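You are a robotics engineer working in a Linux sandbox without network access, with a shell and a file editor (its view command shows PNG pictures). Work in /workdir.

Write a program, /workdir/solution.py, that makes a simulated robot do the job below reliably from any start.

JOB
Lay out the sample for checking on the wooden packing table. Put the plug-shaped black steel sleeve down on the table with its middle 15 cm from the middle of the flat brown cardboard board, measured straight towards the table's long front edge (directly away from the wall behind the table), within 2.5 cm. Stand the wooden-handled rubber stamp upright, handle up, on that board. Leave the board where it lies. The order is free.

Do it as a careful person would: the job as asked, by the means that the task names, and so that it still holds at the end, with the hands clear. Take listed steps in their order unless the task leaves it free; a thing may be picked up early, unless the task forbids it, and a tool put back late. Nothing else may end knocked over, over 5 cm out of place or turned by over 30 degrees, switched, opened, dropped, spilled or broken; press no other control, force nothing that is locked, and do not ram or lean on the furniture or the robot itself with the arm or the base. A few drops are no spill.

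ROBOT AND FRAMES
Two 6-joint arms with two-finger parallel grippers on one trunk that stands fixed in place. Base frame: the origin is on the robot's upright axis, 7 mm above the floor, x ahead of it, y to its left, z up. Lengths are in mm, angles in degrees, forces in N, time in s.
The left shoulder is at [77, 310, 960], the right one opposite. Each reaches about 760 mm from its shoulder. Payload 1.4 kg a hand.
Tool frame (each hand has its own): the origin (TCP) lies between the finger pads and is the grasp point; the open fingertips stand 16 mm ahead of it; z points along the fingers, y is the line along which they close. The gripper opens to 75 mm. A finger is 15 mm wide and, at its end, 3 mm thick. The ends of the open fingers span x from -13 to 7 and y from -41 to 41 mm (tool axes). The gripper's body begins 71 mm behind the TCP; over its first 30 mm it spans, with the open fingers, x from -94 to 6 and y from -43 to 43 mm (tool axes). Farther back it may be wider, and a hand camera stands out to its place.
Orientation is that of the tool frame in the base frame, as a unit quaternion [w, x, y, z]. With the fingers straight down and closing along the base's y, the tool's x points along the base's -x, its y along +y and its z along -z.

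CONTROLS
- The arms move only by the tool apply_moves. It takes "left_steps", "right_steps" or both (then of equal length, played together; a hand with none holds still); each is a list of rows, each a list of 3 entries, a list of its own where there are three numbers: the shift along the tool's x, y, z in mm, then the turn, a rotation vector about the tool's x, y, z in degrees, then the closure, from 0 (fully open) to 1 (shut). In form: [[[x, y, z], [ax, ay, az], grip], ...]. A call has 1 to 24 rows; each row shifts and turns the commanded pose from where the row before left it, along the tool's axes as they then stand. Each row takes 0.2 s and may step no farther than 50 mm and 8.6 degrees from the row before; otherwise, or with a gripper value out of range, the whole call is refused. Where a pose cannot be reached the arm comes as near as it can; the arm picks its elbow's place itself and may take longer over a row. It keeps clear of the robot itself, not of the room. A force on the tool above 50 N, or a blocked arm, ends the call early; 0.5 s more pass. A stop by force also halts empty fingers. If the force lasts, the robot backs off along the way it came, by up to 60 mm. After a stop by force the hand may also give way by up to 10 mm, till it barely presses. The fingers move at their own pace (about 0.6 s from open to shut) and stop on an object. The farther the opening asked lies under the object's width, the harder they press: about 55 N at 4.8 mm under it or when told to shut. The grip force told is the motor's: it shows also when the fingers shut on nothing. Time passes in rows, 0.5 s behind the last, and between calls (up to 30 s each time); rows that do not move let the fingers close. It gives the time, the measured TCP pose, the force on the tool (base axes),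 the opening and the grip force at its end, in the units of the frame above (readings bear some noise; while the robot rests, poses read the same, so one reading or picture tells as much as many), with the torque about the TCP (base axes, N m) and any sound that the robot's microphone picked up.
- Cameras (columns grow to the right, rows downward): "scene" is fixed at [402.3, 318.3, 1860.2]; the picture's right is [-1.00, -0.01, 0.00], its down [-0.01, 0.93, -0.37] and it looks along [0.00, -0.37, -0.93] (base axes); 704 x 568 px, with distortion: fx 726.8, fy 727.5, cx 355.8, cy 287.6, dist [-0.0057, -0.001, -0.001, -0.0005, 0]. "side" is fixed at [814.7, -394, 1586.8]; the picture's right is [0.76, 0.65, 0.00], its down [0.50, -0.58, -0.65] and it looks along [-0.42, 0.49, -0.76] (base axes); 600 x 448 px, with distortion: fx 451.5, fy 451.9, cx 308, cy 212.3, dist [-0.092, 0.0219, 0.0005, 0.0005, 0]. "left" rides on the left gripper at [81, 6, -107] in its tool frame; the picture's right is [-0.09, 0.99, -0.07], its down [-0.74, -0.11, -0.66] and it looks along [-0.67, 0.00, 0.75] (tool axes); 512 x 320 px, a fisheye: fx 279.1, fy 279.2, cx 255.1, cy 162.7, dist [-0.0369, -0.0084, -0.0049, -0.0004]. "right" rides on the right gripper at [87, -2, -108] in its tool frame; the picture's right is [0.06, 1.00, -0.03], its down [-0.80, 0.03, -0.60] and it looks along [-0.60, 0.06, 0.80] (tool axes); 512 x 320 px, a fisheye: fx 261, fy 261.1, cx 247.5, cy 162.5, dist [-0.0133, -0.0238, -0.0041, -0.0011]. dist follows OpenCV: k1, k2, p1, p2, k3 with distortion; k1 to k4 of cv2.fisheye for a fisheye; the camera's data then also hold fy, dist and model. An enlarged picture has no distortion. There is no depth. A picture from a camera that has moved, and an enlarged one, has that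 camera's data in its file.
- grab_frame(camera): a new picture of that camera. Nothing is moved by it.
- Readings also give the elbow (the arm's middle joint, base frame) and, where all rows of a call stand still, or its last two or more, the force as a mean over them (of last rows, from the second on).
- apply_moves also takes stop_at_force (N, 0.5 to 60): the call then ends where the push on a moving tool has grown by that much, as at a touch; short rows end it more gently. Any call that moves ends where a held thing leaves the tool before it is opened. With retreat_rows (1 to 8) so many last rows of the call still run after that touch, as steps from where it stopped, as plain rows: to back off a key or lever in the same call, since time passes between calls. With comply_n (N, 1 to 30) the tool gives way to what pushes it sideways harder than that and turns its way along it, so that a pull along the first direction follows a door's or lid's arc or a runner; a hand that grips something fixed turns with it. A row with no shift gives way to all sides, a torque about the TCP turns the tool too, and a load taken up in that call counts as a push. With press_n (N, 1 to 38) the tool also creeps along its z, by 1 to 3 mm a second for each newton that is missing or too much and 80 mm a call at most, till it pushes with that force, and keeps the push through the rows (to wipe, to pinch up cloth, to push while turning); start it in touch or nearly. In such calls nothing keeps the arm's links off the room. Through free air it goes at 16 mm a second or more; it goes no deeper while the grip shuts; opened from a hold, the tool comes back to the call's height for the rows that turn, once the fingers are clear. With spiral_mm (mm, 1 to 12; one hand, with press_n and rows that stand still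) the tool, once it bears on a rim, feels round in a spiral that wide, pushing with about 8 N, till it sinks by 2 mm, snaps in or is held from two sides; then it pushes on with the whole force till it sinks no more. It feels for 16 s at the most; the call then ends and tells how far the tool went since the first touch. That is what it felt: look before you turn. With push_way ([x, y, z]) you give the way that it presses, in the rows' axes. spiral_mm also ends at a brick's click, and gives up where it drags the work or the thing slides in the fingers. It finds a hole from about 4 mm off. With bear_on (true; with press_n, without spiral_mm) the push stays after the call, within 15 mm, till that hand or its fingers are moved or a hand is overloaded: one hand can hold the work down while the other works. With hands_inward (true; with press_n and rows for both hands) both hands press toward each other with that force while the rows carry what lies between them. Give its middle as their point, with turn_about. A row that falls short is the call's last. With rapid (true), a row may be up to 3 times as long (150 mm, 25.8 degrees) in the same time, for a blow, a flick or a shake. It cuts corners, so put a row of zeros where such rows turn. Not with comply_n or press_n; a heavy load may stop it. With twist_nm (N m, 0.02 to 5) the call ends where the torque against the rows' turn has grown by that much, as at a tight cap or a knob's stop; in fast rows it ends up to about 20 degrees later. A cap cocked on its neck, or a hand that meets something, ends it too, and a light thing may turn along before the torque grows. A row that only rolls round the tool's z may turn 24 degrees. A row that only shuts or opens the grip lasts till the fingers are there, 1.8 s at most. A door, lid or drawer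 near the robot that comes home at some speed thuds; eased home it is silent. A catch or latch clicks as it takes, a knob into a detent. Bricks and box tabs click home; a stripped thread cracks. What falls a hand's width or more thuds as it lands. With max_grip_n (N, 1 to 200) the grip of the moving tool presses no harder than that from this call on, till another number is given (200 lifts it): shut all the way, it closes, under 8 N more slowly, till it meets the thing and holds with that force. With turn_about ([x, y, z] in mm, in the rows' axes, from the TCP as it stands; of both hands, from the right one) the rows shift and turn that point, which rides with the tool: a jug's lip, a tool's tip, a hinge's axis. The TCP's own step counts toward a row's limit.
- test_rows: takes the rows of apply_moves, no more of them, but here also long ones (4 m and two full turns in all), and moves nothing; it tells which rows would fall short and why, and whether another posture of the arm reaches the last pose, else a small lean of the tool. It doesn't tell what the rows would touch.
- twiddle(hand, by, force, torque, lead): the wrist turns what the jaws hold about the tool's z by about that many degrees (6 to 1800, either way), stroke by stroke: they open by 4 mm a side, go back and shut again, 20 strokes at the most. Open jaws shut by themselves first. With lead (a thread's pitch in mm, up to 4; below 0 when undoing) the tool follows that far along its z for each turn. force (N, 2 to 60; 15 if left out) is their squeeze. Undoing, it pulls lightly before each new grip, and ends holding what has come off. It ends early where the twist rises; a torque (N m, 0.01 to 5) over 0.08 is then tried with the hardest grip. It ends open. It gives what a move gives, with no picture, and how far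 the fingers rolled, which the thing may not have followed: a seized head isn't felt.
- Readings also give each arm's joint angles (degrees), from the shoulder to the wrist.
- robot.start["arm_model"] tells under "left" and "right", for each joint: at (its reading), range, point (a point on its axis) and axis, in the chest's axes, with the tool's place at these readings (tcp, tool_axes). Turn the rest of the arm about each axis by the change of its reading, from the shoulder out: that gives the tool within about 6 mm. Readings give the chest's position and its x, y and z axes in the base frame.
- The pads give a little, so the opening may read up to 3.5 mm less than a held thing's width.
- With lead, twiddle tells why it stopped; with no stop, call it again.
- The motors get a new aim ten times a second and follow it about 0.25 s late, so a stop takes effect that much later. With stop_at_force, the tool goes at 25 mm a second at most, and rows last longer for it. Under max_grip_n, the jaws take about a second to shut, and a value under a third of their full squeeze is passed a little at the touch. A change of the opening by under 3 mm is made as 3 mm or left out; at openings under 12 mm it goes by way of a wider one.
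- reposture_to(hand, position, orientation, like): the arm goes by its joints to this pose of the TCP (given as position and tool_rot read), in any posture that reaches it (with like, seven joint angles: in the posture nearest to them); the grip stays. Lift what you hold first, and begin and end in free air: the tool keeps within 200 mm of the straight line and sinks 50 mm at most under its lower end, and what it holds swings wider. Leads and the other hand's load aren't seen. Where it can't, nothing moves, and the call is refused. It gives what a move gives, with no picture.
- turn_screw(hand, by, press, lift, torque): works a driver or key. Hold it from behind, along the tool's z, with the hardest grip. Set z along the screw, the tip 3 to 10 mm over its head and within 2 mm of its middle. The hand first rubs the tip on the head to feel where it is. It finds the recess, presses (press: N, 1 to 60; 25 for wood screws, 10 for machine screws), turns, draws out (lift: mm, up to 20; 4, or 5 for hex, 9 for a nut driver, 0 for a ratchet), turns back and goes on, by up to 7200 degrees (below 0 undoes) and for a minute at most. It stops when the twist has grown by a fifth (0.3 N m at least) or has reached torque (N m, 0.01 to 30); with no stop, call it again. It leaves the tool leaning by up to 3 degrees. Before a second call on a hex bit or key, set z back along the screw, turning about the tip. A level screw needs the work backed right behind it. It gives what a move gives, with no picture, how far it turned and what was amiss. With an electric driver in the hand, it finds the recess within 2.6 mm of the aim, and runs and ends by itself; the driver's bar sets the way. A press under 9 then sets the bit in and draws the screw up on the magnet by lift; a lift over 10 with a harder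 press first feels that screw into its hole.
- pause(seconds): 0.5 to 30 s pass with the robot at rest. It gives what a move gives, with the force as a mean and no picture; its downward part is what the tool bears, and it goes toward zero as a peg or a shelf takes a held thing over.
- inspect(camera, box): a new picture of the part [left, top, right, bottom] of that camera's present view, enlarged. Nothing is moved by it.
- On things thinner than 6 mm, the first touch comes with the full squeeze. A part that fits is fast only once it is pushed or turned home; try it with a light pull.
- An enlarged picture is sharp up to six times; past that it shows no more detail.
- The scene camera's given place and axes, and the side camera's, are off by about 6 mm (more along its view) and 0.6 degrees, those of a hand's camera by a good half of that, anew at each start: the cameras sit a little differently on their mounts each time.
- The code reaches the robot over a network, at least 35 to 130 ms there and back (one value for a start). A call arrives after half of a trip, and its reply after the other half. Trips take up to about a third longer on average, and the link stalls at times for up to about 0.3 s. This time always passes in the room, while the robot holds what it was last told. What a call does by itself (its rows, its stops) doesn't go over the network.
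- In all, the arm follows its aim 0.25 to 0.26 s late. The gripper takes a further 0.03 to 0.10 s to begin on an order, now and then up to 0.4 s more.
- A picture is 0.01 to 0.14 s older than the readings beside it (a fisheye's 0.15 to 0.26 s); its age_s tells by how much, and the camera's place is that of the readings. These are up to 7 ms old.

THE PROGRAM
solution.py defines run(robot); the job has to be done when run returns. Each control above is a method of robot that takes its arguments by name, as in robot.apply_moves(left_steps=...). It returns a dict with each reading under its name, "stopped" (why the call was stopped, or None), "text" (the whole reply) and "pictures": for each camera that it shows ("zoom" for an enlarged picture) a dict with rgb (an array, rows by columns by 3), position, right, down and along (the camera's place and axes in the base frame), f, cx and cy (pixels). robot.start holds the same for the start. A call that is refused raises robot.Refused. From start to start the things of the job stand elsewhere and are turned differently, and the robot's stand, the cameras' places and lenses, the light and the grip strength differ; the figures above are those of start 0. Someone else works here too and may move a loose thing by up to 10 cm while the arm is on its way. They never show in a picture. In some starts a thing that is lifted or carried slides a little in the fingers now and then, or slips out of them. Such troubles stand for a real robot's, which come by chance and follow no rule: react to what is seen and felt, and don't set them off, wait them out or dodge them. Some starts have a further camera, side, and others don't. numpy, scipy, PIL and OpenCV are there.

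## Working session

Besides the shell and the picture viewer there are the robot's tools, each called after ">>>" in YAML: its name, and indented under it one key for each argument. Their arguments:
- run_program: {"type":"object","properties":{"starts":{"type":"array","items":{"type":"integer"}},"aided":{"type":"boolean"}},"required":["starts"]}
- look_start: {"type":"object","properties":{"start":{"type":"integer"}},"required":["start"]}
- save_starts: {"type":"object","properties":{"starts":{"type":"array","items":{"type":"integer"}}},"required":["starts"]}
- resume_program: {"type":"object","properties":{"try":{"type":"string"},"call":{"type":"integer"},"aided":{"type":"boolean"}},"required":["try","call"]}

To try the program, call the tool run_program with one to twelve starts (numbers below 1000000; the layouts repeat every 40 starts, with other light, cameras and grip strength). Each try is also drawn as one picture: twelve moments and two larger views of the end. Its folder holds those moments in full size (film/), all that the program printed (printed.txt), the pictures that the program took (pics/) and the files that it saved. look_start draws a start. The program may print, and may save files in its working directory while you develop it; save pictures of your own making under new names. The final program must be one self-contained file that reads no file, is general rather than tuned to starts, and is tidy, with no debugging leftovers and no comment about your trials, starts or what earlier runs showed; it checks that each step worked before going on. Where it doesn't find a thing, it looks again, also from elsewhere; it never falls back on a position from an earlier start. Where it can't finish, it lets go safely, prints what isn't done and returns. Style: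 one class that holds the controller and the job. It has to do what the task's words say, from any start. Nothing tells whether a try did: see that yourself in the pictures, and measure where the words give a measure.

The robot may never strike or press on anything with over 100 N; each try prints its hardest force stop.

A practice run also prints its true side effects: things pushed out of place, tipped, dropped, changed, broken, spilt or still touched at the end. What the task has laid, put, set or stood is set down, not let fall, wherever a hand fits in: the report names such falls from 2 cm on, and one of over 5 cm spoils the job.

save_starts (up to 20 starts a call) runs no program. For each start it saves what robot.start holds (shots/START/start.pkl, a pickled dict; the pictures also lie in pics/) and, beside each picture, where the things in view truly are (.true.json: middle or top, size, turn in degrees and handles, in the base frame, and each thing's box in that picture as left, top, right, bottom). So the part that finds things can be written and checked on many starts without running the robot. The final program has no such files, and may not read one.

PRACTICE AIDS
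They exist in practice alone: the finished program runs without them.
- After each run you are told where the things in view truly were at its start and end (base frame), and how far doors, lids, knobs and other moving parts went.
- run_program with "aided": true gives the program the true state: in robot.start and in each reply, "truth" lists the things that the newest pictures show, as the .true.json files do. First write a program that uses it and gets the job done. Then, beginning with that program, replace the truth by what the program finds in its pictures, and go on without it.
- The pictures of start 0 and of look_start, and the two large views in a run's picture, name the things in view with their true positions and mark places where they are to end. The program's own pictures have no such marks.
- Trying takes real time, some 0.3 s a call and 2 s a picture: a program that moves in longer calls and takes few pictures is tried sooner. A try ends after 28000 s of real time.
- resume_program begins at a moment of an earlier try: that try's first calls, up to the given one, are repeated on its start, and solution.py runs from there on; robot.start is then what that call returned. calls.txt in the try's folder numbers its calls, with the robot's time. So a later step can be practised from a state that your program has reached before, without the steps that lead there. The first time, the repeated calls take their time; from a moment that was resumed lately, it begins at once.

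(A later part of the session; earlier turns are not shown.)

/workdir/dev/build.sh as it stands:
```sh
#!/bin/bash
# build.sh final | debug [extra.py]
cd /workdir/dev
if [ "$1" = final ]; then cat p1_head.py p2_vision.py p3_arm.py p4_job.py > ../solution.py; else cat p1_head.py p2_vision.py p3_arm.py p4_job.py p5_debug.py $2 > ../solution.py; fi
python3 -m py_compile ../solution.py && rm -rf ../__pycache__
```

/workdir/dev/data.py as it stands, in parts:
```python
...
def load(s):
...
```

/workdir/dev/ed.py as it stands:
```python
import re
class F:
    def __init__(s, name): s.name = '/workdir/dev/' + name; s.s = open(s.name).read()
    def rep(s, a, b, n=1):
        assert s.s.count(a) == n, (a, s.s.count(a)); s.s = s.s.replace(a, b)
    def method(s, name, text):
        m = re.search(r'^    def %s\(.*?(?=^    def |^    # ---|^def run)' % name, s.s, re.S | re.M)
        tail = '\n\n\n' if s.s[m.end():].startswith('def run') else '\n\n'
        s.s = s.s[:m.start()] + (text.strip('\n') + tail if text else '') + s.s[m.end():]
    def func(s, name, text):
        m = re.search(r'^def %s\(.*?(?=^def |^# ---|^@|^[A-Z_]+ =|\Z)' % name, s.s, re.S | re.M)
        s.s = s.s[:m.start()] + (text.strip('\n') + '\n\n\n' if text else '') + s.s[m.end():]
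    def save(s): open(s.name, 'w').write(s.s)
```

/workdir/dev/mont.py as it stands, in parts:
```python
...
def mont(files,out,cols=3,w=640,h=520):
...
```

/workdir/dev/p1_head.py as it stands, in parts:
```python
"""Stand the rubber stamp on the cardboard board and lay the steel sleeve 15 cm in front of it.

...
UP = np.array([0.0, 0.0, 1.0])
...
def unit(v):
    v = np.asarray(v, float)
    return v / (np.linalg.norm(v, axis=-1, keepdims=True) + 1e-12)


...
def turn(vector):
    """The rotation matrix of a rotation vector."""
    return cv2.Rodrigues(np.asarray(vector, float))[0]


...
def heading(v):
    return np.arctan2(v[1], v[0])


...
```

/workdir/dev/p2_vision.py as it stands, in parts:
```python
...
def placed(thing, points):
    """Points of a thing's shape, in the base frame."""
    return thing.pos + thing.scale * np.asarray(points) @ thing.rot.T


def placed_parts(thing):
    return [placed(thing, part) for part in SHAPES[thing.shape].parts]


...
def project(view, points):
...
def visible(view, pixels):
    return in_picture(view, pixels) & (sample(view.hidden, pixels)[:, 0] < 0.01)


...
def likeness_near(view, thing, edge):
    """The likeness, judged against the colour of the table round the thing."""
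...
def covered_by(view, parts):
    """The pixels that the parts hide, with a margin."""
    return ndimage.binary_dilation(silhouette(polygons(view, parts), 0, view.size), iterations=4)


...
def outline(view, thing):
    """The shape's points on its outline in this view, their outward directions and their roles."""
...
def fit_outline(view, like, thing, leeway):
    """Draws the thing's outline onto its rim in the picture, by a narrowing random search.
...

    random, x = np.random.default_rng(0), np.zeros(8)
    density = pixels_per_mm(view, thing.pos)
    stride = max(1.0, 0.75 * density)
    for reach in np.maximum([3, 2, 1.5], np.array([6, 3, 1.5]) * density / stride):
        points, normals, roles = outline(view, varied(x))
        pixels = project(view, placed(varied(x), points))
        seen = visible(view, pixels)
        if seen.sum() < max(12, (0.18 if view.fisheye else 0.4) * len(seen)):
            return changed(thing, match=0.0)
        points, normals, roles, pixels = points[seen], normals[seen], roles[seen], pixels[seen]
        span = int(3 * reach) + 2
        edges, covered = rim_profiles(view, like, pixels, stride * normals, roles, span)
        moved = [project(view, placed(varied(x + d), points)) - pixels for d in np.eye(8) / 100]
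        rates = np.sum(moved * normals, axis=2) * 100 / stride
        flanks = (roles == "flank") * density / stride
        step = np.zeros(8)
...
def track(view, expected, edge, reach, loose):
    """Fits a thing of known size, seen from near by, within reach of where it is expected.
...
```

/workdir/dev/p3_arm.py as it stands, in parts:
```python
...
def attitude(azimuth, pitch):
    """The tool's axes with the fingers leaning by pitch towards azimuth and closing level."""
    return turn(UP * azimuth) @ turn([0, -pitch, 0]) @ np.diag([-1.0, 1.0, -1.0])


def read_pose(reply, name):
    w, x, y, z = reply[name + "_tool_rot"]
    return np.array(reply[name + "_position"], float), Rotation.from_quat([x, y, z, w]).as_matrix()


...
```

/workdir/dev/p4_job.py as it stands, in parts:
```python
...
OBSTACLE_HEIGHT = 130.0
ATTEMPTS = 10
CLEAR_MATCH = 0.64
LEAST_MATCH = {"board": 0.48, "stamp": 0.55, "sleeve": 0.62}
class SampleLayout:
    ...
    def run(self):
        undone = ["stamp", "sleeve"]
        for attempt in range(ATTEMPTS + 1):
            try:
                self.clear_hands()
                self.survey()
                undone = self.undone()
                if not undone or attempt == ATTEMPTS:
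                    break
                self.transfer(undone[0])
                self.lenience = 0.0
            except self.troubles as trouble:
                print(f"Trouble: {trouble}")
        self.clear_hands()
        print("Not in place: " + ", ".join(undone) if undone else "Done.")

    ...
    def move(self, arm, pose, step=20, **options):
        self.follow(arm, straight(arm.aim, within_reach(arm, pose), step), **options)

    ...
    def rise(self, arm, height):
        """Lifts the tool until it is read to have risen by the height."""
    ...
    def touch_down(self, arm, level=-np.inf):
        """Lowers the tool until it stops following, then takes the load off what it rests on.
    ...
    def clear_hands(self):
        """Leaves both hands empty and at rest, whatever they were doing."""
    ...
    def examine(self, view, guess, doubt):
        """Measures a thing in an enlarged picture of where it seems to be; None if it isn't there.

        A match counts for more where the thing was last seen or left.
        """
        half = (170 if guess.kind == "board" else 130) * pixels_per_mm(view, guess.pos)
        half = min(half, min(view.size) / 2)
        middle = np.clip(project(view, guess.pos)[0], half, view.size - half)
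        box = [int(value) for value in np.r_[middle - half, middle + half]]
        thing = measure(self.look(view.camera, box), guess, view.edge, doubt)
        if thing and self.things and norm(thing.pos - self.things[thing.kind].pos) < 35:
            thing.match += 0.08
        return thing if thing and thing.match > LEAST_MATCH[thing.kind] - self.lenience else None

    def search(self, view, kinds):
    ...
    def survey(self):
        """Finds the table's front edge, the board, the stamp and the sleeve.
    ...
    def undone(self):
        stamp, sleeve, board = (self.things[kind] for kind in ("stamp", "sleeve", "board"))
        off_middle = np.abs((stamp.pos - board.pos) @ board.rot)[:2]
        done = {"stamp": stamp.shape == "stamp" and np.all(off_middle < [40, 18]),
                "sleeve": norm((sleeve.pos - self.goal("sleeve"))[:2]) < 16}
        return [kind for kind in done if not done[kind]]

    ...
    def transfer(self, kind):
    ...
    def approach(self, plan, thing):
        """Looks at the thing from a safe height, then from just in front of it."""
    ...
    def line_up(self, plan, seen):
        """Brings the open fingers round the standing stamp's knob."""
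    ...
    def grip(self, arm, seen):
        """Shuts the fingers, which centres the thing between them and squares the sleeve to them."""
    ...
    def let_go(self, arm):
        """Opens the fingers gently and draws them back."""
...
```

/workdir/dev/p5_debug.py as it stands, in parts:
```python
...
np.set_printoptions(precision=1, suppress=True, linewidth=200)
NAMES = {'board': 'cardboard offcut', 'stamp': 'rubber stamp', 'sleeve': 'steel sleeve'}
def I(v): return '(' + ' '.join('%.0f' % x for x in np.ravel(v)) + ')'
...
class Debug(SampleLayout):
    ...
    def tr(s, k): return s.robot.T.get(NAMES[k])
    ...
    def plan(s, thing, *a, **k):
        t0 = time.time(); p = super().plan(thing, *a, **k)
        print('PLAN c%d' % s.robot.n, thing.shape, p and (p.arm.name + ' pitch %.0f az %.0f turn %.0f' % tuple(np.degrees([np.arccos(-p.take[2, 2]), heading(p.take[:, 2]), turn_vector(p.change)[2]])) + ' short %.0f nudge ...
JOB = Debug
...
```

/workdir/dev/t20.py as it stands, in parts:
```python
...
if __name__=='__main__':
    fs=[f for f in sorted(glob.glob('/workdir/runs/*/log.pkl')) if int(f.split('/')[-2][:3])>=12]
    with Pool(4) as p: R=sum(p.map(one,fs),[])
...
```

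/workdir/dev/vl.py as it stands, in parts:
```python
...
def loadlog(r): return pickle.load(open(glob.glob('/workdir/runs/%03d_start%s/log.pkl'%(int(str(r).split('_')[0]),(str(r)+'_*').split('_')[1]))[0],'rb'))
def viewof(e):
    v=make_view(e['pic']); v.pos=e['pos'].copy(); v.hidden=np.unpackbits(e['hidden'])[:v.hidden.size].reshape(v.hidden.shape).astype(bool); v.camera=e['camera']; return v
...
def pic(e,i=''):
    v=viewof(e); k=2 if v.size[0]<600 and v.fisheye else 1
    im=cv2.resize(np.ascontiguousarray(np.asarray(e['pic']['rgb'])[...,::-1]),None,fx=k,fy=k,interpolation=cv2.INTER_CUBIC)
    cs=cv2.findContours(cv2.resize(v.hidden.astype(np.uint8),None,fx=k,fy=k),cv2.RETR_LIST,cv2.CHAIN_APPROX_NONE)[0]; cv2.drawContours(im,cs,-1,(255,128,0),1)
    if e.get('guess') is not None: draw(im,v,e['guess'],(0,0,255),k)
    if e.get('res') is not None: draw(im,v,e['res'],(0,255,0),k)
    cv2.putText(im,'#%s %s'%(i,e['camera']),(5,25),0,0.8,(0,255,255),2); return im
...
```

View /tmp/o.png

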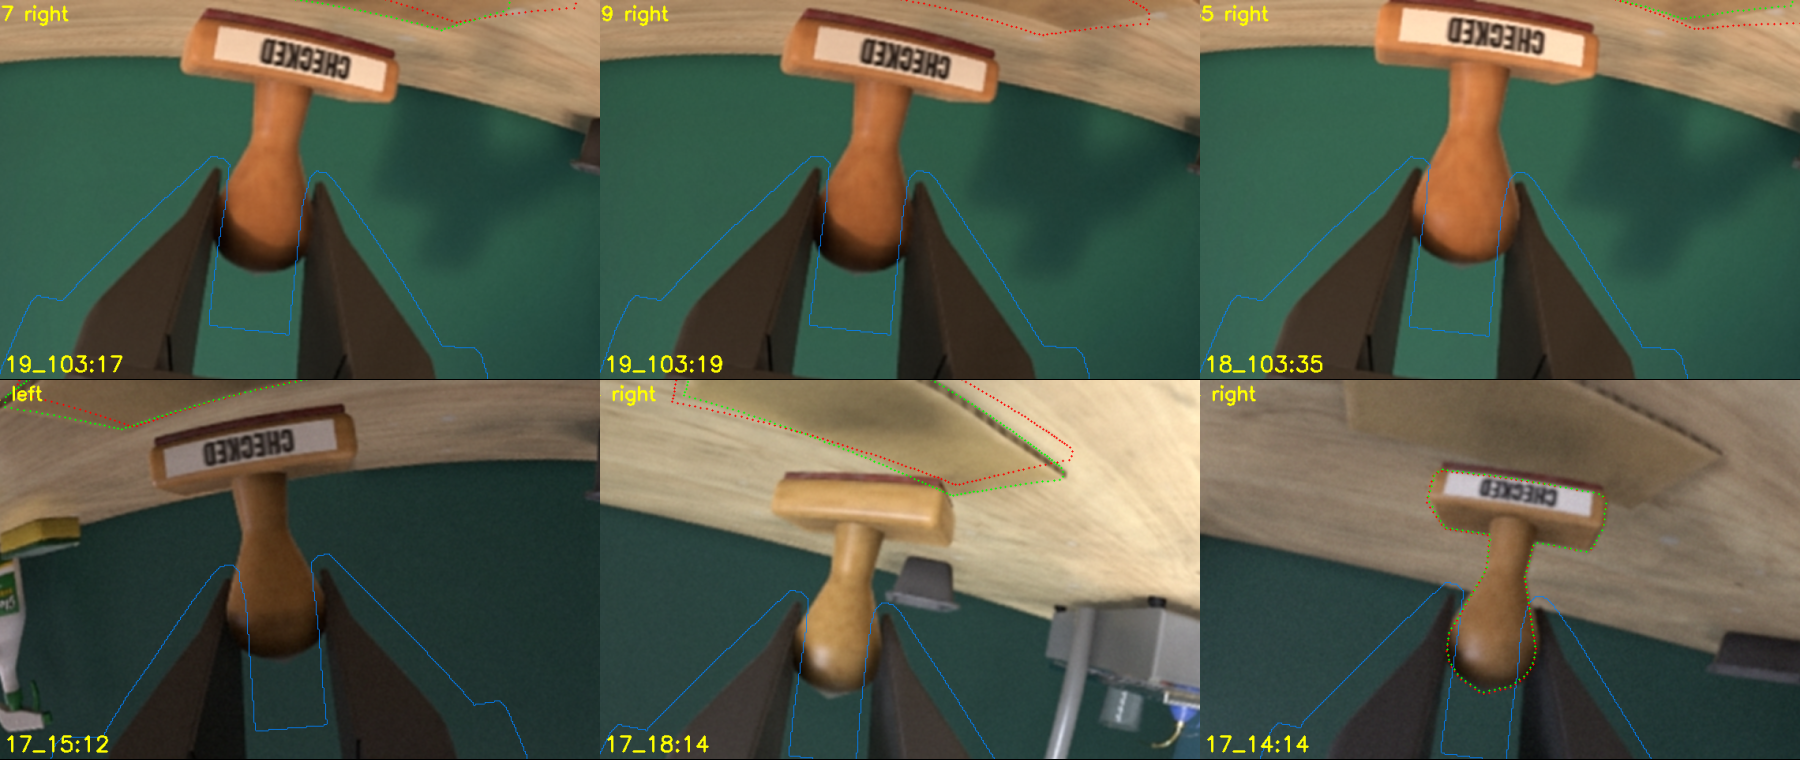

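```bash
cd /workdir/dev && cat > t22.py <<'EOF'
from vl import *
rows=[]
for f in sorted(glob.glob('/workdir/runs/*/log.pkl')):
    r=f.split('/')[-2]
    if int(r[:3])<12: continue
    L=pickle.load(open(f,'rb'))
    for i,e in enumerate(L):
        if e.get('op')!='sight' or e['guess'].kind!='board' or L[i-2].get('guess') is None or L[i-2]['guess'].kind=='board' and L[i-2]['op']=='sight': continue
        h=L[i-1]; st=h['res'] or h['guess']; v=viewof(e); v.hidden|=covered_by(v,placed_parts(st)); g=e['guess']
        T=e['truth']; rel=np.subtract(T['cardboard offcut']['centre'],T['rubber stamp']['centre']); c=placed(st,[0,0,39])
        share=visible(v,project(v,placed(g,outline(v,g)[0]))).mean()
        rot=read_pose(e['reading'],e['camera'])[1]; ahead=unit(rot[:,2]*[1,1,0]); A=np.c_[ahead,np.cross(UP,ahead),UP]
        like=likeness_near(v,g,e['edge'])
        outs=[g,track(v,g,e['edge'],35,True)]+[fit_outline(v,like,g,np.array(l)) for l in ([8,8,4,.03,.03,.05,0],)]
        rows.append((share,'%-13s p%.0f sh%.2f '%(r,np.degrees(np.arccos(-rot[2,2])),share)+' | '.join('%4.0f%4.0f%4.0f m%.2f'%(*((t.pos+[0,0,2.5]-c-rel)@A),t.match) for t in outs)))
for _,l in sorted(rows): print(l)
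EOF
python3 t22.py
```

```text
018_start103  p62 sh0.15  -67  30  -6 m0.63 |  -67  30  -6 m0.00 |  -67  30  -6 m0.00
019_start103  p68 sh0.18    2   5  -8 m0.72 |   30  -7  -3 m0.81 |    2   5  -8 m0.00
013_start53   p54 sh0.22   -0  -3   0 m0.64 |   -0  -3   0 m0.00 |    6  -5  -3 m0.79
018_start103  p68 sh0.22   11  -0  -0 m0.72 |   11  -0  -0 m0.00 |   11  -0  -0 m0.00
012_start27   p56 sh0.28    4  -1  -2 m0.76 |    4   1  -1 m0.89 |    4   1  -1 m0.86
013_start46   p40 sh0.29   -2   2   1 m0.72 |    4   0  -5 m0.81 |    1   2  -3 m0.79
017_start15   p59 sh0.29    7   7  -2 m0.62 |    7  -2   1 m0.79 |   10  -3  -2 m0.79
013_start56   p52 sh0.32    3  -1  -1 m0.75 |   11   2  -3 m0.79 |   10   2  -2 m0.79
012_start9    p51 sh0.36    5  -1  -0 m0.56 |    8  -5  -2 m0.71 |    7  -5  -2 m0.71
017_start21   p48 sh0.37   -6  -2  -1 m0.76 |   -3  -1  -2 m0.87 |   -3  -0  -1 m0.85
013_start43   p50 sh0.42    3   9   0 m0.56 |    7   0  -2 m0.58 |    7   0  -2 m0.58
012_start23   p68 sh0.44    6   8  -6 m0.67 |   10  -4   2 m0.79 |   10  -5   2 m0.79
018_start140  p52 sh0.45  -34  33   2 m0.68 |    2   2  -2 m0.68 |   -4   9   0 m0.58
017_start19   p40 sh0.45   -3  -5  -1 m0.63 |    3  -3  -0 m0.65 |    3  -3  -0 m0.65
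013_start45   p57 sh0.46   -4 -22  -3 m0.79 |   11  -1   2 m0.71 |   10  -2   2 m0.70
012_start24   p66 sh0.47    4   0  -2 m0.64 |   11  -2  -1 m0.86 |   11  -0  -1 m0.88
012_start25   p60 sh0.48    1  -4  -2 m0.78 |    7  -3   0 m0.86 |    7  -3   0 m0.86
012_start26   p56 sh0.48    5   6   3 m0.75 |    2   1  -0 m0.81 |    2  -0  -0 m0.81
017_start20   p59 sh0.49   -2  -2   1 m0.76 |    4   6  -1 m0.78 |    4   6  -1 m0.77
018_start143  p68 sh0.49    9   6  -7 m0.61 |    9  -2   1 m0.81 |    9  -2   1 m0.80
013_start47   p44 sh0.50    2  -7  -2 m0.67 |    2  -3  -1 m0.82 |    2  -3  -2 m0.80
018_start99   p39 sh0.52   -9  36  -3 m0.68 |    3   3   2 m0.67 |    4   1   1 m0.68
013_start51   p41 sh0.53    2  -4  -3 m0.67 |    6   1  -4 m0.72 |    4   0  -2 m0.73
017_start2    p42 sh0.54    2   5  -0 m0.75 |    0  -0  -3 m0.72 |   -1   0  -3 m0.69
017_start1    p58 sh0.55    2  -2  -2 m0.65 |    7   2  -3 m0.82 |    7   2  -2 m0.80
016_start96   p53 sh0.55    5  -0   0 m0.75 |   10   2  -2 m0.72 |    9   2  -1 m0.72
013_start57   p50 sh0.57    2  -2  -1 m0.74 |    8  -1  -1 m0.74 |    8  -1  -1 m0.74
017_start18   p56 sh0.64   -6   2  -0 m0.72 |    2   3  -1 m0.79 |    2   4  -1 m0.78
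017_start14   p49 sh0.67    0  -2  -1 m0.65 |    3   4   1 m0.64 |    3   4   1 m0.62
```

```bash
cd /workdir/dev && cat > /tmp/e3.py <<'EOF'
import sys; sys.path.insert(0,'/workdir/dev')
from ed import F
f=F('p2_vision.py'); f.rep("(0.18 if view.fisheye else 0.4)","(0.27 if view.fisheye else 0.4)"); f.save()
f=F('p4_job.py')
f.rep('''        undone = ["stamp", "sleeve"]
''','''        """The stamp goes first, as the sleeve would lie in its way, unless it keeps failing."""
        undone, tried = ["stamp", "sleeve"], []
''')
f.rep('''                self.transfer(undone[0])
''','''                tried.append(min(undone, key=lambda kind: tried.count(kind) // 4))
                self.transfer(tried[-1])
''')
f.rep("off_middle < [40, 18]","off_middle < [45, 22]")
f.rep("ATTEMPTS = 10","ATTEMPTS = 12")
f.save()
f=F('p5_debug.py'); f.rep("        print('PLAN c%d'","        if not p and len(a) > 2: return p\n        print('PLAN c%d'"); f.save()
EOF
python3 /tmp/e3.py; cat > x_look.py <<'EOF'

class Look(Debug):
    views = 0
    def search(s, view, kinds):
        found = super().search(view, kinds)
        if not s.things:
            s.views += 1
            print('Trouble: view', view.camera, [(t.kind, I(t.pos[:2] - s.tr(t.kind)['centre'][:2]), '%.2f' % t.match) for t in found])
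            if view.camera in s.cameras and s.views < 15: found = [t for t in found if t.kind != ['sleeve', 'stamp'][int(abs(sum(s.robot.start['right_position'])) * 10) % 2]]
        return found
JOB = Look
EOF
cd .. && dev/build.sh debug x_look.py
```

```text
(no output)
```

>>> run_program:
  starts: [63,41,44]
  aided: true

```text
start 63: the program ran to its end; ended at 186 s after 218 calls; force stops 0; side effects: none; picture: runs/020_start63/film.png
truly, at the start (base frame, mm): steel sleeve middle [325.0, -641.0, 942.0], turned 94.0 degrees; packing table top top [214.0, -858.0, 929.0], turned 179.0 degrees; rubber stamp middle [145.0, -584.0, 970.0], turned 157.0 degrees; cardboard offcut middle [131.0, -969.0, 932.0], turned -1.0 degrees; cardboard crumb middle [-27.0, -691.0, 932.0], turned 3.0 degrees; cardboard crumb middle [-69.0, -710.0, 932.0], turned 125.0 degrees; cardboard crumb middle [-110.0, -681.0, 931.0], turned 126.0 degrees; cardboard crumb middle [-152.0, -702.0, 931.0], turned 10.0 degrees; cardboard crumb middle [-172.0, -635.0, 932.0], turned 166.0 degrees; cardboard crumb middle [-181.0, -582.0, 932.0], turned 120.0 degrees
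truly, at the end (base frame, mm): steel sleeve middle [144.0, -827.0, 942.0], turned 97.0 degrees; packing table top top [214.0, -858.0, 929.0], turned 179.0 degrees; rubber stamp middle [126.0, -984.0, 975.0], turned 171.0 degrees; cardboard offcut middle [128.0, -969.0, 932.0], turned -2.0 degrees

start 41: the program ran to its end; ended at 183 s after 171 calls; force stops 0; side effects: none; picture: runs/020_start41/film.png
truly, at the start (base frame, mm): steel sleeve middle [639.0, 211.0, 923.0], turned 179.0 degrees; packing table top top [694.0, -61.0, 911.0], turned -92.0 degrees; rubber stamp middle [416.0, -123.0, 951.0], turned 159.0 degrees; cardboard offcut middle [612.0, -29.0, 913.0], turned 88.0 degrees; cardboard crumb middle [422.0, -450.0, 913.0], turned -151.0 degrees; cardboard crumb middle [474.0, -441.0, 913.0], turned -104.0 degrees; batch card middle [451.0, -589.0, 912.0], turned -96.0 degrees; shop scale tare button middle [538.0, 469.0, 977.0], slid to -0.0 (shut 0.0, open 2.0); cardboard crumb middle [519.0, -380.0, 913.0], turned -144.0 degrees; cardboard crumb middle [540.0, -422.0, 913.0], turned 99.0 degrees; cardboard crumb middle [548.0, -340.0, 913.0], turned -145.0 degrees; cardboard crumb middle [529.0, -298.0, 913.0], turned 93.0 degrees; shop scale middle [698.0, 465.0, 1126.0], turned -114.0 degrees
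truly, at the end (base frame, mm): steel sleeve middle [466.0, -27.0, 923.0], turned -148.0 degrees; packing table top top [694.0, -61.0, 911.0], turned -92.0 degrees; rubber stamp middle [616.0, -30.0, 956.0], turned 159.0 degrees; cardboard offcut middle [612.0, -29.0, 913.0], turned 88.0 degrees; cardboard crumb middle [422.0, -450.0, 913.0], turned -151.0 degrees; cardboard crumb middle [474.0, -441.0, 913.0], turned -104.0 degrees; cardboard crumb middle [529.0, -298.0, 913.0], turned 93.0 degrees; cardboard crumb middle [519.0, -380.0, 913.0], turned -144.0 degrees; cardboard crumb middle [548.0, -340.0, 913.0], turned -145.0 degrees; shop scale tare button middle [538.0, 469.0, 977.0], slid to -0.0 (shut 0.0, open 2.0); cardboard crumb middle [540.0, -422.0, 913.0], turned 99.0 degrees; batch card middle [451.0, -589.0, 912.0], turned -96.0 degrees
truly, parts that move: shop scale tare button slides from 0 (shut) to 2 (open) mm: -0 at the start, -0 to -0 on the way, -0 at the end

start 44: the program ran to its end; ended at 134 s after 125 calls; force stops 0; side effects: none; picture: runs/020_start44/film.png
truly, at the start (base frame, mm): steel sleeve middle [461.0, -31.0, 864.0], turned -180.0 degrees; packing table top top [680.0, -23.0, 852.0], turned -90.0 degrees; rubber stamp middle [468.0, -289.0, 890.0], turned 127.0 degrees; cardboard offcut middle [686.0, 7.0, 854.0], turned 90.0 degrees; shop scale tare button middle [504.0, 369.0, 914.0], slid to -0.0 (shut 0.0, open 2.0); cardboard crumb middle [531.0, -250.0, 854.0], turned 95.0 degrees; cardboard crumb middle [434.0, -394.0, 854.0], turned -149.0 degrees; cardboard crumb middle [523.0, -327.0, 854.0], turned -142.0 degrees; cardboard crumb middle [483.0, -385.0, 854.0], turned -102.0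 degrees; cardboard crumb middle [550.0, -288.0, 854.0], turned -143.0 degrees; cardboard crumb middle [545.0, -365.0, 854.0], turned 101.0 degrees; shop scale middle [652.0, 396.0, 1055.0], turned -102.0 degrees; batch card middle [461.0, -524.0, 853.0], turned -132.0 degrees
truly, at the end (base frame, mm): steel sleeve middle [540.0, 1.0, 864.0], turned 149.0 degrees; packing table top top [680.0, -23.0, 852.0], turned -90.0 degrees; rubber stamp middle [692.0, -8.0, 894.0], turned 126.0 degrees; cardboard offcut middle [686.0, 7.0, 854.0], turned 90.0 degrees; cardboard crumb middle [434.0, -394.0, 854.0], turned -149.0 degrees; shop scale tare button middle [504.0, 369.0, 914.0], slid to -0.0 (shut 0.0, open 2.0); cardboard crumb middle [483.0, -385.0, 854.0], turned -102.0 degrees; cardboard crumb middle [523.0, -327.0, 854.0], turned -142.0 degrees; cardboard crumb middle [531.0, -250.0, 854.0], turned 95.0 degrees; cardboard crumb middle [550.0, -288.0, 854.0], turned -143.0 degrees; cardboard crumb middle [545.0, -365.0, 854.0], turned 101.0 degrees; batch card middle [461.0, -524.0, 853.0], turned -132.0 degrees
truly, parts that move: shop scale tare button slides from 0 (shut) to 2 (open) mm: -0 at the start, -0 to -0 on the way, -0 at the end
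```

```bash
cd /workdir && echo 'python3 /workdir/dev/sm.py $(ls /workdir/runs | tail -1 | cut -c1-3 | sed "s/^0*//") | cut -c1-330; date' > dev/last.sh; chmod +x dev/last.sh; dev/last.sh
```

```text
== 020_start41
Trouble: view scene [('board', '(21 -19)', '0.70'), ('stamp', '(12 -20)', '0.83'), ('sleeve', '(21 -12)', '0.89')]
Trouble: view side [('board', '(-13 4)', '0.70'), ('stamp', '(-20 -4)', '0.73'), ('sleeve', '(-13 10)', '0.87')]
Trouble: view scene [('board', '(21 -19)', '0.70'), ('stamp', '(12 -20)', '0.83'), ('sleeve', '(21 -12)', '0.89')]
Trouble: view side [('board', '(-13 4)', '0.68'), ('stamp', '(-20 -4)', '0.75'), ('sleeve', '(-12 10)', '0.86')]
Trouble: view left [('board', '(-10 14)', '0.59'), ('sleeve', '(6 6)', '0.73')]
SURVEY c29 scene dz -3 dout -0.2 | board (13 -18) m0.70 | stamp (9 -17) m0.83 | sleeve (28 -31) m0.73 sl.err (192 221) st.err (-99 197)
   c33 stamp right pitch 56 az 24 turn 0 cost 79 | .85 .86 .87 .87 .89(-4 -1 0) H.89(-4 0 -1)f26 H.86(-5 0 -1)f32 B.87(2 4 0) T-27(2 1) foot 5 tilt 1
S m0.75 m0.77 m0.97 sl.err (176 235) st.err (-1 -4)
   c74 sleeve left pitch 36 az -1 turn 0 cost 53 | .77 .84 .82 T-8(-2 -0) .71(-5 -2 10) H.66(-3 0 8)f21 H.68(-3 -0 7)f22 T-25(5 -3) foot -1 tilt 2
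S m0.75 m0.77 sl.err (-1 -17) st.err (-1 -4)
   c127 sleeve right pitch 24 az -2 turn 34 cost 30 | .82 .80 .80 T-24(-1 -1) .76(4 2 8) H.84(3 1 6)f22 H.92(4 1 6)f23 T-29(2 2) foot -5 tilt 29
S m0.75 m0.77 m0.98 sl.err (0 -3) st.err (-1 -4)
Done.
RESULT t 182 sleeve err 5 stamp (-1 -4) relyaw 71.0 tilt 0
== 020_start44
Trouble: view scene [('board', '(-11 3)', '0.65'), ('stamp', '(-6 17)', '0.83'), ('sleeve', '(-3 6)', '0.92')]
Trouble: view side [('board', '(-12 -24)', '0.67'), ('stamp', '(-5 -13)', '0.92'), ('sleeve', '(-5 -25)', '0.90')]
Trouble: view scene [('board', '(-11 3)', '0.66'), ('stamp', '(-6 17)', '0.84'), ('sleeve', '(-3 6)', '0.89')]
Trouble: view side [('board', '(-14 -26)', '0.65'), ('stamp', '(-5 -13)', '0.91'), ('sleeve', '(-5 -25)', '0.88')]
Trouble: view left [('board', '(35 -18)', '0.67'), ('stamp', '(-1 13)', '0.61'), ('sleeve', '(11 3)', '0.70')]
SURVEY c28 scene dz -4 dout 0.0 | board (-1 -1) m0.65 | stamp (-4 1) m0.83 | sleeve (-13 9) m0.70 sl.err (-88 -27) st.err (-294 222)
   c32 stamp right pitch 60 az 27 turn -1 nudge 22 cost 125 | .83 .91 .86 .86 .87(-2 1 1) H.89(-0 0 1)f25 H.87(-0 0 1)f29 B.78(1 9 2) H.85(-0 0 1)f29 B.78(0 -0 -0) T-24(4 1) foot 5 tilt 1
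S m0.72 m0.70 sl.err (-75 -38) st.err (-17 -4)
   c79 sleeve left pitch 36 az -0 turn -32 cost 41 | .78 .77 .84 T-15(-0 1) .84(3 -4 6) H.89(5 -0 5)f27 H.89(5 -0 5)f25 T-26(6 -4) foot -1 tilt 3
S m0.72 m0.73 m0.97 sl.err (3 -7) st.err (-17 -4)
Done.
RESULT t 133 sleeve err 7 stamp (-15 -6) relyaw 36.0 tilt 0
== 020_start63
Trouble: view scene [('board', '(-11 -36)', '0.65'), ('stamp', '(-14 -21)', '0.76'), ('sleeve', '(-6 -21)', '0.64')]
Trouble: view side [('board', '(19 -4)', '0.78'), ('stamp', '(18 12)', '0.91')]
Trouble: view scene [('board', '(-11 -36)', '0.65'), ('stamp', '(-14 -21)', '0.75'), ('sleeve', '(-6 -21)', '0.66')]
Trouble: view side [('board', '(19 -4)', '0.77'), ('stamp', '(18 12)', '0.88')]
Trouble: view right [('board', '(59 -221)', '0.63')]
Trouble: view scene [('board', '(-14 -36)', '0.64'), ('stamp', '(-14 -21)', '0.74'), ('sleeve', '(-6 -21)', '0.68')]
Trouble: view side [('board', '(19 -4)', '0.77')]
Trouble: view right [('board', '(26 -170)', '0.56'), ('stamp', '(-482 -801)', '0.56')]
Trouble: can't see the sleeve
Trouble: view scene [('board', '(-11 -36)', '0.65'), ('stamp', '(-13 -20)', '0.79'), ('sleeve', '(-6 -20)', '0.63')]
Trouble: view side [('board', '(19 -4)', '0.77'), ('stamp', '(18 12)', '0.90')]
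Trouble: view scene [('board', '(-11 -36)', '0.65'), ('stamp', '(-14 -21)', '0.75'), ('sleeve', '(-6 -21)', '0.68')]
Trouble: view side [('board', '(19 -4)', '0.77'), ('stamp', '(18 12)', '0.88')]
Trouble: view right [('board', '(59 -222)', '0.62')]
Trouble: view scene [('board', '(-11 -37)', '0.66'), ('stamp', '(-14 -21)', '0.76'), ('sleeve', '(-6 -21)', '0.65')]
Trouble: view side [('board', '(19 -4)', '0.77')]
Trouble: view right [('board', '(22 -171)', '0.53'), ('stamp', '(-482 -802)', '0.56')]
Trouble: can't see the sleeve
Trouble: view scene [('board', '(-11 -37)', '0.64'), ('stamp', '(-14 -21)', '0.75'), ('sleeve', '(-6 -21)', '0.64')]
SURVEY c119 scene dz -15 dout -0.1 | board (1 -19) m0.64 | stamp (-2 -12) m0.75 | sleeve (1 -11) m0.64 sl.err (191 185) st.err (2 392)
   c123 stamp right pitch 68 az -99 turn 15 cost 141 | .82 .85 .90 .88 .77(-2 -1 2) H.82(-4 0 1)f27 H.82(-4 0 1)f25 B.85(-13 -0 8) H.83(-4 0 1)f24 B.85(-0 -1 -0) T-19(-0 -2) foot 6 tilt 3
S m0.67 m0.92 m0.67 sl.err (194 188) st.err (-4 -16)
   c170 sleeve right pitch 36 az -86 turn 4 cost 39 | .79 .82 .79 T-27(-0 0) .80(3 0 3) H.93(3 -0 3)f26 H.84(2 0 7)f19 T-20(-0 -3) foot -1 tilt 9
S m0.67 m0.93 m0.88 sl.err (11 -2) st.err (-4 -16)
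Done.
RESULT t 185 sleeve err 16 stamp (-1 -15) relyaw -7.0 tilt 0
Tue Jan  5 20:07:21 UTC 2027
```

```bash
cd /workdir && tail -42 runs/020_start41/printed.txt | cut -c1-170 | head -34; cd dev; python3 - <<'EOF'
from vl import *
L=loadlog('20_41'); idx=[i for i,e in enumerate(L) if e['camera']=='right'][-4:]; print(idx, L[idx[-1]]['truth']['steel sleeve'])
mont([pic(L[i],i) for i in idx[-2:]],'/tmp/o.png',2,700,440)
EOF
```

```text
  mv c134 148 r touch_down/touch_down 1 (469 -34 943) lag (1 -1 -2) F (4 4 2) g 53.8
  mv c135 149 r touch_down/touch_down 1 (469 -34 939) lag (0 -0 -4) F (10 8 3) g 53.8
  mv c136 149 r touch_down/touch_down 1 (469 -34 935) lag (0 0 -0) F (6 6 4) g 53.8
  mv c137 150 r touch_down/touch_down 1 (469 -34 931) lag (0 -0 4) F (6 6 5) g 53.8
  mv c138 151 r touch_down/touch_down 1 (469 -34 927) lag (0 -1 7) F (1 2 6) g 53.8
  mv c139 152 r touch_down/touch_down 1 (469 -34 923) lag (-0 -0 11) F (5 4 6) g 53.8
  mv c140 152 r touch_down/touch_down 1 (469 -34 919) lag (-0 -0 15) F (5 4 8) g 53.8
  mv c141 153 r touch_down/touch_down 2 (469 -34 931) lag (-1 -1 6) F (-7 -6 -3) g 53.8
 TOUCH from 960 dz (-7 -11 -16 -19 -25 -25 -26 -26 -26 -26 -24) lag 15 drift (-1 -1)
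 sight #53 sleeve jump (-4 1 2) m0.76 up (-2 0) tool (4 2 8) err (3 9 9) foot -5 tilt 30
  mv c143 155 r _run_code/grip 4 (469 -34 931) lag (-1 -0 4) F (-1 -2 -1) g 26.9
  mv c144 156 r _run_code/grip 2 (469 -34 931) lag (-1 -0 4) F (2 2 2) g 24.2
  mv c145 158 r lift/rise 4 (469 -34 962) lag (-2 -2 -4) F (-7 -4 -4) g 24.2
  mv c146 158 r lift/rise 1 (469 -34 965) lag (-3 -2 -4) F (-10 -8 -7) g 24.2
 held #54 sleeve jump (1 1 1) m0.84 up (-2 1) tool (3 1 6) err (4 7 10) foot 22 tilt 28
  mv c148 160 r convey/glide 6 (470 -25 965) lag (-3 -2 -8) F (3 3 0) g 24.2
  mv c149 162 r convey/glide 6 (470 -16 969) lag (-4 -3 -5) F (-4 -2 -4) g 24.2
 held #55 sleeve jump (-1 -0 -0) m0.92 up (-1 0) tool (4 1 6) err (2 10 11) foot 23 tilt 29
 check #57 scene board (629 -46 908) 0.60 -> board (625 -47 908) m0.62 s1.026
  mv c153 164 r touch_down/touch_down 1 (470 -16 965) lag (-1 -1 -1) F (1 1 1) g 24.2
  mv c154 165 r touch_down/touch_down 1 (468 -18 961) lag (-3 -2 -10) F (5 5 1) g 24.2
  mv c155 165 r touch_down/touch_down 1 (469 -17 957) lag (-3 -2 -11) F (6 4 1) g 24.2
  mv c156 166 r touch_down/touch_down 1 (469 -18 953) lag (-3 -2 -12) F (6 4 -0) g 24.2
  mv c157 167 r touch_down/touch_down 1 (469 -18 949) lag (-3 -1 -12) F (6 5 0) g 24.2
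  mv c158 168 r touch_down/touch_down 1 (469 -18 945) lag (-3 -0 -9) F (6 5 1) g 24.2
  mv c159 168 r touch_down/touch_down 1 (469 -19 941) lag (-1 1 -5) F (5 4 2) g 24.2
  mv c160 169 r touch_down/touch_down 1 (468 -20 937) lag (0 2 -2) F (9 6 3) g 24.2
  mv c161 170 r touch_down/touch_down 1 (468 -20 937) lag (1 1 -2) F (5 4 2) g 24.2
 TOUCH from 964 dz (0 -13 -18 -23 -27 -28 -28 -28 -29) lag -1 drift (2 2)
  resting (466 -27 923) foot -5 tilt 29
  mv c163 172 r _run_code/let_go 4 (468 -20 937) lag (0 1 -3) F (4 3 2) g 32.5
  mv c164 174 r _run_code/let_go 3 (468 -20 937) lag (-1 3 -3) F (3 2 2) g 57.4
  mv c165 175 r _run_code/let_go 6 (448 -31 1003) lag (-1 1 -11) F (1 0 -2) g 57.4
  mv c166 176 r clear_hands/park 2 (448 -31 1033) lag (-1 -0 3) F (-8 -5 -6) g 57.4
[53, 54, 55, 58] {'name': 'steel sleeve', 'centre': [466.0, -27.0, 923.0], 'size': [82.0, 25.0, 24.0], 'yaw': -149.0, 'tilt': 29, 'foot_top_z': [906.0, 940.0]}
```

View /tmp/o.png

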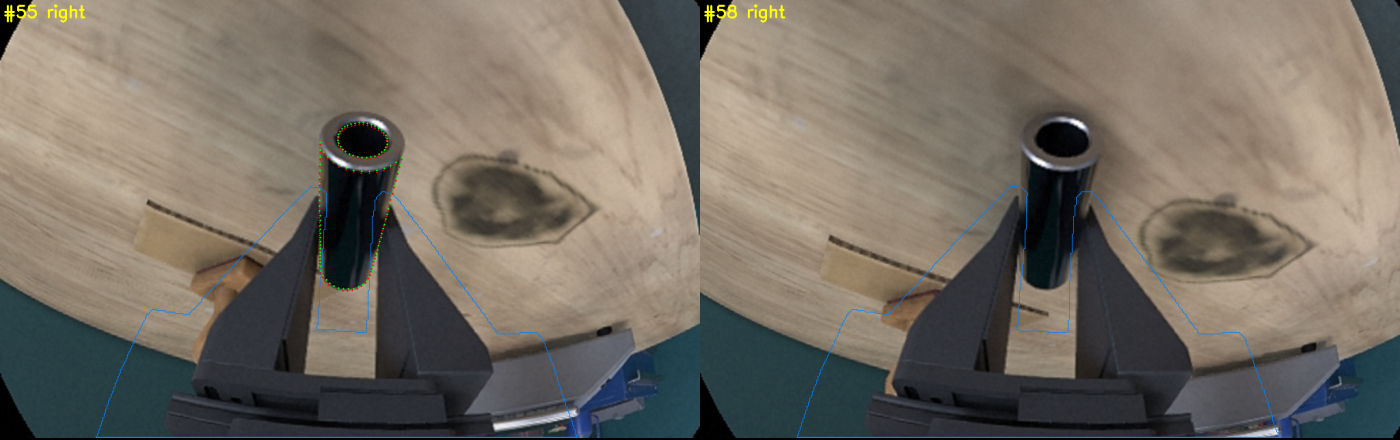

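```bash
cd /workdir/dev && cat > /tmp/e4.py <<'EOF'
import sys; sys.path.insert(0,'/workdir/dev')
from ed import F
f=F('p4_job.py')
f.rep('''        return thing if thing and thing.match > LEAST_MATCH[thing.kind] - self.lenience else None
''','''        least = LEAST_MATCH[guess.kind] if view.camera in self.cameras else CLEAR_MATCH
        return thing if thing and thing.match > least - self.lenience else None
''')
f.rep('''self.goal("sleeve"))[:2]) < 16''','''self.goal("sleeve"))[:2]) < 15''')
f.save()
EOF
python3 /tmp/e4.py; cat > x_fall.py <<'EOF'

class Fall(Debug):
    def run(s):
        rng = np.random.default_rng(int(abs(sum(s.robot.start['right_position'])) * 10))
        s.clear_hands(); s.survey(); thing = s.things['stamp']
        goal = (thing.pos + s.goal('sleeve')) / 2
        plan = s.plan(thing, thing.pos, s.arms, [0]); arm = plan.arm
        plan.take = attitude(heading(plan.take[:, 2]), np.radians(45))
        s.grip(arm, s.line_up(plan, s.approach(plan, thing))); s.rise(arm, 35)
        a = rng.choice([0, 1.3, -1.3]); axis = turn(UP * a) @ arm.aim[1][:, 1]
        print('Trouble: FAKE topple', a)
        try:
            s.move(arm, (arm.aim[0], turn(axis * np.radians(62)) @ arm.aim[1]), 12); s.touch_down(arm)
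        except RuntimeError as e: print('Trouble: fake', e)
        s.let_go(arm)
        super().run()
JOB = Fall
EOF
cd .. && dev/build.sh debug x_fall.py
```

```text
(no output)
```

>>> run_program:
  starts: [61,59,58]
  aided: true

```text
start 61: the program ran to its end; ended at 587 s after 880 calls; force stops 0; side effects: stamp on the floor; stamp was dropped, not set down; picture: runs/021_start61/film.png
truly, at the start (base frame, mm): steel sleeve middle [459.0, 140.0, 844.0], turned -180.0 degrees; packing table top top [751.0, 95.0, 833.0], turned -90.0 degrees; rubber stamp middle [419.0, -165.0, 870.0], turned -91.0 degrees; cardboard offcut middle [608.0, 10.0, 835.0], turned 90.0 degrees; cardboard crumb middle [507.0, -274.0, 835.0], turned -149.0 degrees; cardboard crumb middle [555.0, -264.0, 835.0], turned -102.0 degrees; cardboard crumb middle [603.0, -130.0, 835.0], turned 95.0 degrees; cardboard crumb middle [596.0, -207.0, 835.0], turned -143.0 degrees; cardboard crumb middle [622.0, -169.0, 835.0], turned -143.0 degrees; shop scale tare button middle [679.0, 432.0, 894.0], slid to -0.0 (shut 0.0, open 2.0); cardboard crumb middle [617.0, -245.0, 835.0], turned 101.0 degrees
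truly, at the end (base frame, mm): steel sleeve middle [459.0, 140.0, 844.0], turned -180.0 degrees; packing table top top [751.0, 95.0, 833.0], turned -90.0 degrees; rubber stamp middle [388.0, 86.0, 28.0], turned 171.0 degrees; cardboard offcut middle [608.0, 10.0, 835.0], turned 90.0 degrees; cardboard crumb middle [507.0, -274.0, 835.0], turned -149.0 degrees; cardboard crumb middle [555.0, -264.0, 835.0], turned -102.0 degrees
truly, parts that move: shop scale tare button slides from 0 (shut) to 2 (open) mm: -0 at the start, -0 to -0 on the way, -0 at the end

start 59: the program ran to its end; ended at 141 s after 147 calls; force stops 0; side effects: stamp tipped; picture: runs/021_start59/film.png
truly, at the start (base frame, mm): steel sleeve middle [531.0, 81.0, 871.0], turned -177.0 degrees; packing table top top [666.0, -93.0, 859.0], turned -92.0 degrees; rubber stamp middle [423.0, -346.0, 897.0], turned -140.0 degrees; cardboard offcut middle [591.0, -77.0, 862.0], turned 88.0 degrees; cardboard crumb middle [402.0, -458.0, 861.0], turned -151.0 degrees; cardboard crumb middle [506.0, -316.0, 861.0], turned 92.0 degrees; cardboard crumb middle [452.0, -450.0, 861.0], turned -105.0 degrees; cardboard crumb middle [495.0, -393.0, 861.0], turned -145.0 degrees; cardboard crumb middle [523.0, -356.0, 861.0], turned -145.0 degrees; shop scale tare button middle [592.0, 415.0, 922.0], slid to -0.0 (shut 0.0, open 2.0); cardboard crumb middle [515.0, -433.0, 861.0], turned 99.0 degrees; shop scale middle [739.0, 384.0, 1063.0], turned -124.0 degrees; batch card middle [447.0, -681.0, 860.0], turned -112.0 degrees
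truly, at the end (base frame, mm): steel sleeve middle [446.0, -61.0, 871.0], turned 136.0 degrees; packing table top top [666.0, -93.0, 859.0], turned -92.0 degrees; rubber stamp middle [430.0, -324.0, 874.0], turned -162.0 degrees; cardboard offcut middle [591.0, -77.0, 862.0], turned 88.0 degrees; cardboard crumb middle [402.0, -458.0, 861.0], turned -151.0 degrees; cardboard crumb middle [452.0, -450.0, 861.0], turned -105.0 degrees; cardboard crumb middle [506.0, -316.0, 861.0], turned 92.0 degrees; cardboard crumb middle [495.0, -393.0, 861.0], turned -145.0 degrees; cardboard crumb middle [523.0, -356.0, 861.0], turned -145.0 degrees; cardboard crumb middle [515.0, -433.0, 861.0], turned 99.0 degrees
truly, parts that move: shop scale tare button slides from 0 (shut) to 2 (open) mm: -0 at the start, -0 to -0 on the way, -0 at the end

start 58: the program ran to its end; ended at 606 s after 1109 calls; force stops 0; side effects: stamp tipped; stamp on the floor; stamp was dropped, not set down; picture: runs/021_start58/film.png
truly, at the start (base frame, mm): steel sleeve middle [501.0, 152.0, 862.0], turned -171.0 degrees; packing table top top [747.0, 18.0, 851.0], turned -91.0 degrees; rubber stamp middle [438.0, -218.0, 889.0], turned 151.0 degrees; cardboard offcut middle [677.0, -2.0, 853.0], turned 89.0 degrees; cardboard crumb middle [494.0, -354.0, 852.0], turned -150.0 degrees; cardboard crumb middle [593.0, -209.0, 853.0], turned 94.0 degrees; cardboard crumb middle [542.0, -345.0, 853.0], turned -104.0 degrees; cardboard crumb middle [584.0, -287.0, 853.0], turned -144.0 degrees; cardboard crumb middle [611.0, -249.0, 853.0], turned -144.0 degrees; cardboard crumb middle [605.0, -327.0, 853.0], turned 100.0 degrees
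truly, at the end (base frame, mm): steel sleeve middle [501.0, 152.0, 862.0], turned -171.0 degrees; packing table top top [747.0, 18.0, 851.0], turned -91.0 degrees; cardboard offcut middle [677.0, -2.0, 853.0], turned 89.0 degrees; cardboard crumb middle [494.0, -354.0, 852.0], turned -150.0 degrees; cardboard crumb middle [542.0, -345.0, 853.0], turned -104.0 degrees; cardboard crumb middle [584.0, -287.0, 853.0], turned -144.0 degrees; cardboard crumb middle [593.0, -209.0, 853.0], turned 94.0 degrees; cardboard crumb middle [605.0, -327.0, 853.0], turned 100.0 degrees; cardboard crumb middle [611.0, -249.0, 853.0], turned -144.0 degrees
truly, parts that move: shop scale tare button slides from 0 (shut) to 2 (open) mm: -0 at the start, -0 to -0 on the way, -0 at the end
```

```bash
cd /workdir && dev/last.sh
```

```text
== 021_start58
SURVEY c8 scene dz 0 dout -0.5 | board (-10 -11) m0.75 | stamp (-10 -10) m0.76 | sleeve (-8 -11) m0.94 sl.err (-24 150) st.err (-222 233)
   .93 .83 .81 .80 .80 .83
Trouble: FAKE topple 0.0
Trouble: fake the right arm can't reach
  ** moved rubber stamp (437 -220 923) (-765 -286 12) yaw 150.0 27.0 tilt 83
   !! heard: thud, thud, thud
  ** moved rubber stamp (-765 -286 12) (-1322 -300 8) yaw 27.0 31.0 tilt 89
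Trouble: can't see the stamp
Trouble: can't see the stamp
Trouble: can't see the stamp
Trouble: can't see the stamp
Trouble: can't see the stamp
Trouble: can't see the stamp
Trouble: can't see the stamp
Trouble: can't see the stamp
Trouble: can't see the stamp
Trouble: can't see the stamp
Trouble: can't see the stamp
Trouble: can't see the stamp
Trouble: can't see the stamp
Not in place: stamp, sleeve
RESULT t 606 sleeve err 154 stamp (-333 1993) relyaw -58.0 tilt 89
== 021_start59
SURVEY c8 scene dz 4 dout -0.4 | board (1 -0) m0.74 | stamp (-2 -1) m0.90 | sleeve (2 2) m0.93 sl.err (90 154) st.err (-278 158)
   .85 .77 .78 .82 .83 .84
Trouble: FAKE topple -1.3
   T-56(-2 4) foot -2 tilt 64
  ** moved rubber stamp (422 -321 900) (430 -320 888) yaw -158.0 -162.0 tilt 64
  ** moved rubber stamp (430 -320 888) (430 -323 881) yaw -162.0 -162.0 tilt 78
  ** moved rubber stamp (430 -323 881) (430 -324 874) yaw -162.0 -162.0 tilt 89
S m0.81 on its side m0.86 sl.err (90 154) st.err (-253 152)
Trouble: can't get a close view of the stamp
S m0.81 on its side m0.85 sl.err (90 154) st.err (-253 153)
Trouble: can't get a close view of the stamp
S m0.81 on its side m0.85 sl.err (90 154) st.err (-253 153)
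Trouble: can't get a close view of the stamp
S m0.81 on its side m0.85 sl.err (90 154) st.err (-253 153)
Trouble: can't get a close view of the stamp
S m0.81 on its side m0.85 sl.err (90 154) st.err (-253 152)
   c74 sleeve left pitch 27 az 3 turn -47 cost 35 | .85 .76 .78 T-25(-2 1) .78(2 -2 7) H.87(3 -0 9)f23 H.88(3 0 10)f25 T-26(2 -2) foot 0 tilt 4
S m0.81 on its side m0.85 m0.92 sl.err (6 10) st.err (-253 152)
Trouble: can't get a close view of the stamp
S m0.81 on its side m0.85 m0.92 sl.err (6 10) st.err (-254 152)
Trouble: can't get a close view of the stamp
S m0.81 on its side m0.85 m0.91 sl.err (6 10) st.err (-253 152)
Trouble: can't get a close view of the stamp
S m0.81 on its side m0.86 m0.92 sl.err (6 10) st.err (-254 152)
Trouble: can't get a close view of the stamp
S m0.81 on its side m0.85 m0.92 sl.err (6 10) st.err (-254 152)
Trouble: can't get a close view of the stamp
S m0.81 on its side m0.85 m0.92 sl.err (6 10) st.err (-253 153)
Trouble: can't get a close view of the stamp
S m0.81 on its side m0.85 m0.92 sl.err (6 10) st.err (-254 152)
Trouble: can't get a close view of the stamp
S m0.81 on its side m0.85 m0.92 sl.err (6 10) st.err (-253 153)
Not in place: stamp
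RESULT t 127 sleeve err 12 stamp (-252 152) relyaw -70.0 tilt 89
== 021_start61
SURVEY c8 scene dz 6 dout -0.3 | board (-9 -1) m0.65 | stamp (-10 0) m0.90 | sleeve (-9 -1) m0.88 sl.err (1 129) st.err (-173 190)
   .78 .81 .77 .79 .77
Trouble: FAKE topple -1.3
   T-70(0 0) foot -33 tilt 61
  ** moved rubber stamp (410 -152 847) (388 86 28) yaw -108.0 171.0 tilt 0
   !! heard: thud
Trouble: can't see the stamp
Trouble: can't see the stamp
Trouble: can't see the stamp
Trouble: can't see the stamp
Trouble: can't see the stamp
Trouble: can't see the stamp
Trouble: can't see the stamp
Trouble: can't see the stamp
Trouble: can't see the stamp
Trouble: can't see the stamp
Trouble: can't see the stamp
Trouble: can't see the stamp
Trouble: can't see the stamp
Not in place: stamp, sleeve
RESULT t 587 sleeve err 130 stamp (76 220) relyaw 81.0 tilt 0
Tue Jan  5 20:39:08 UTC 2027
```

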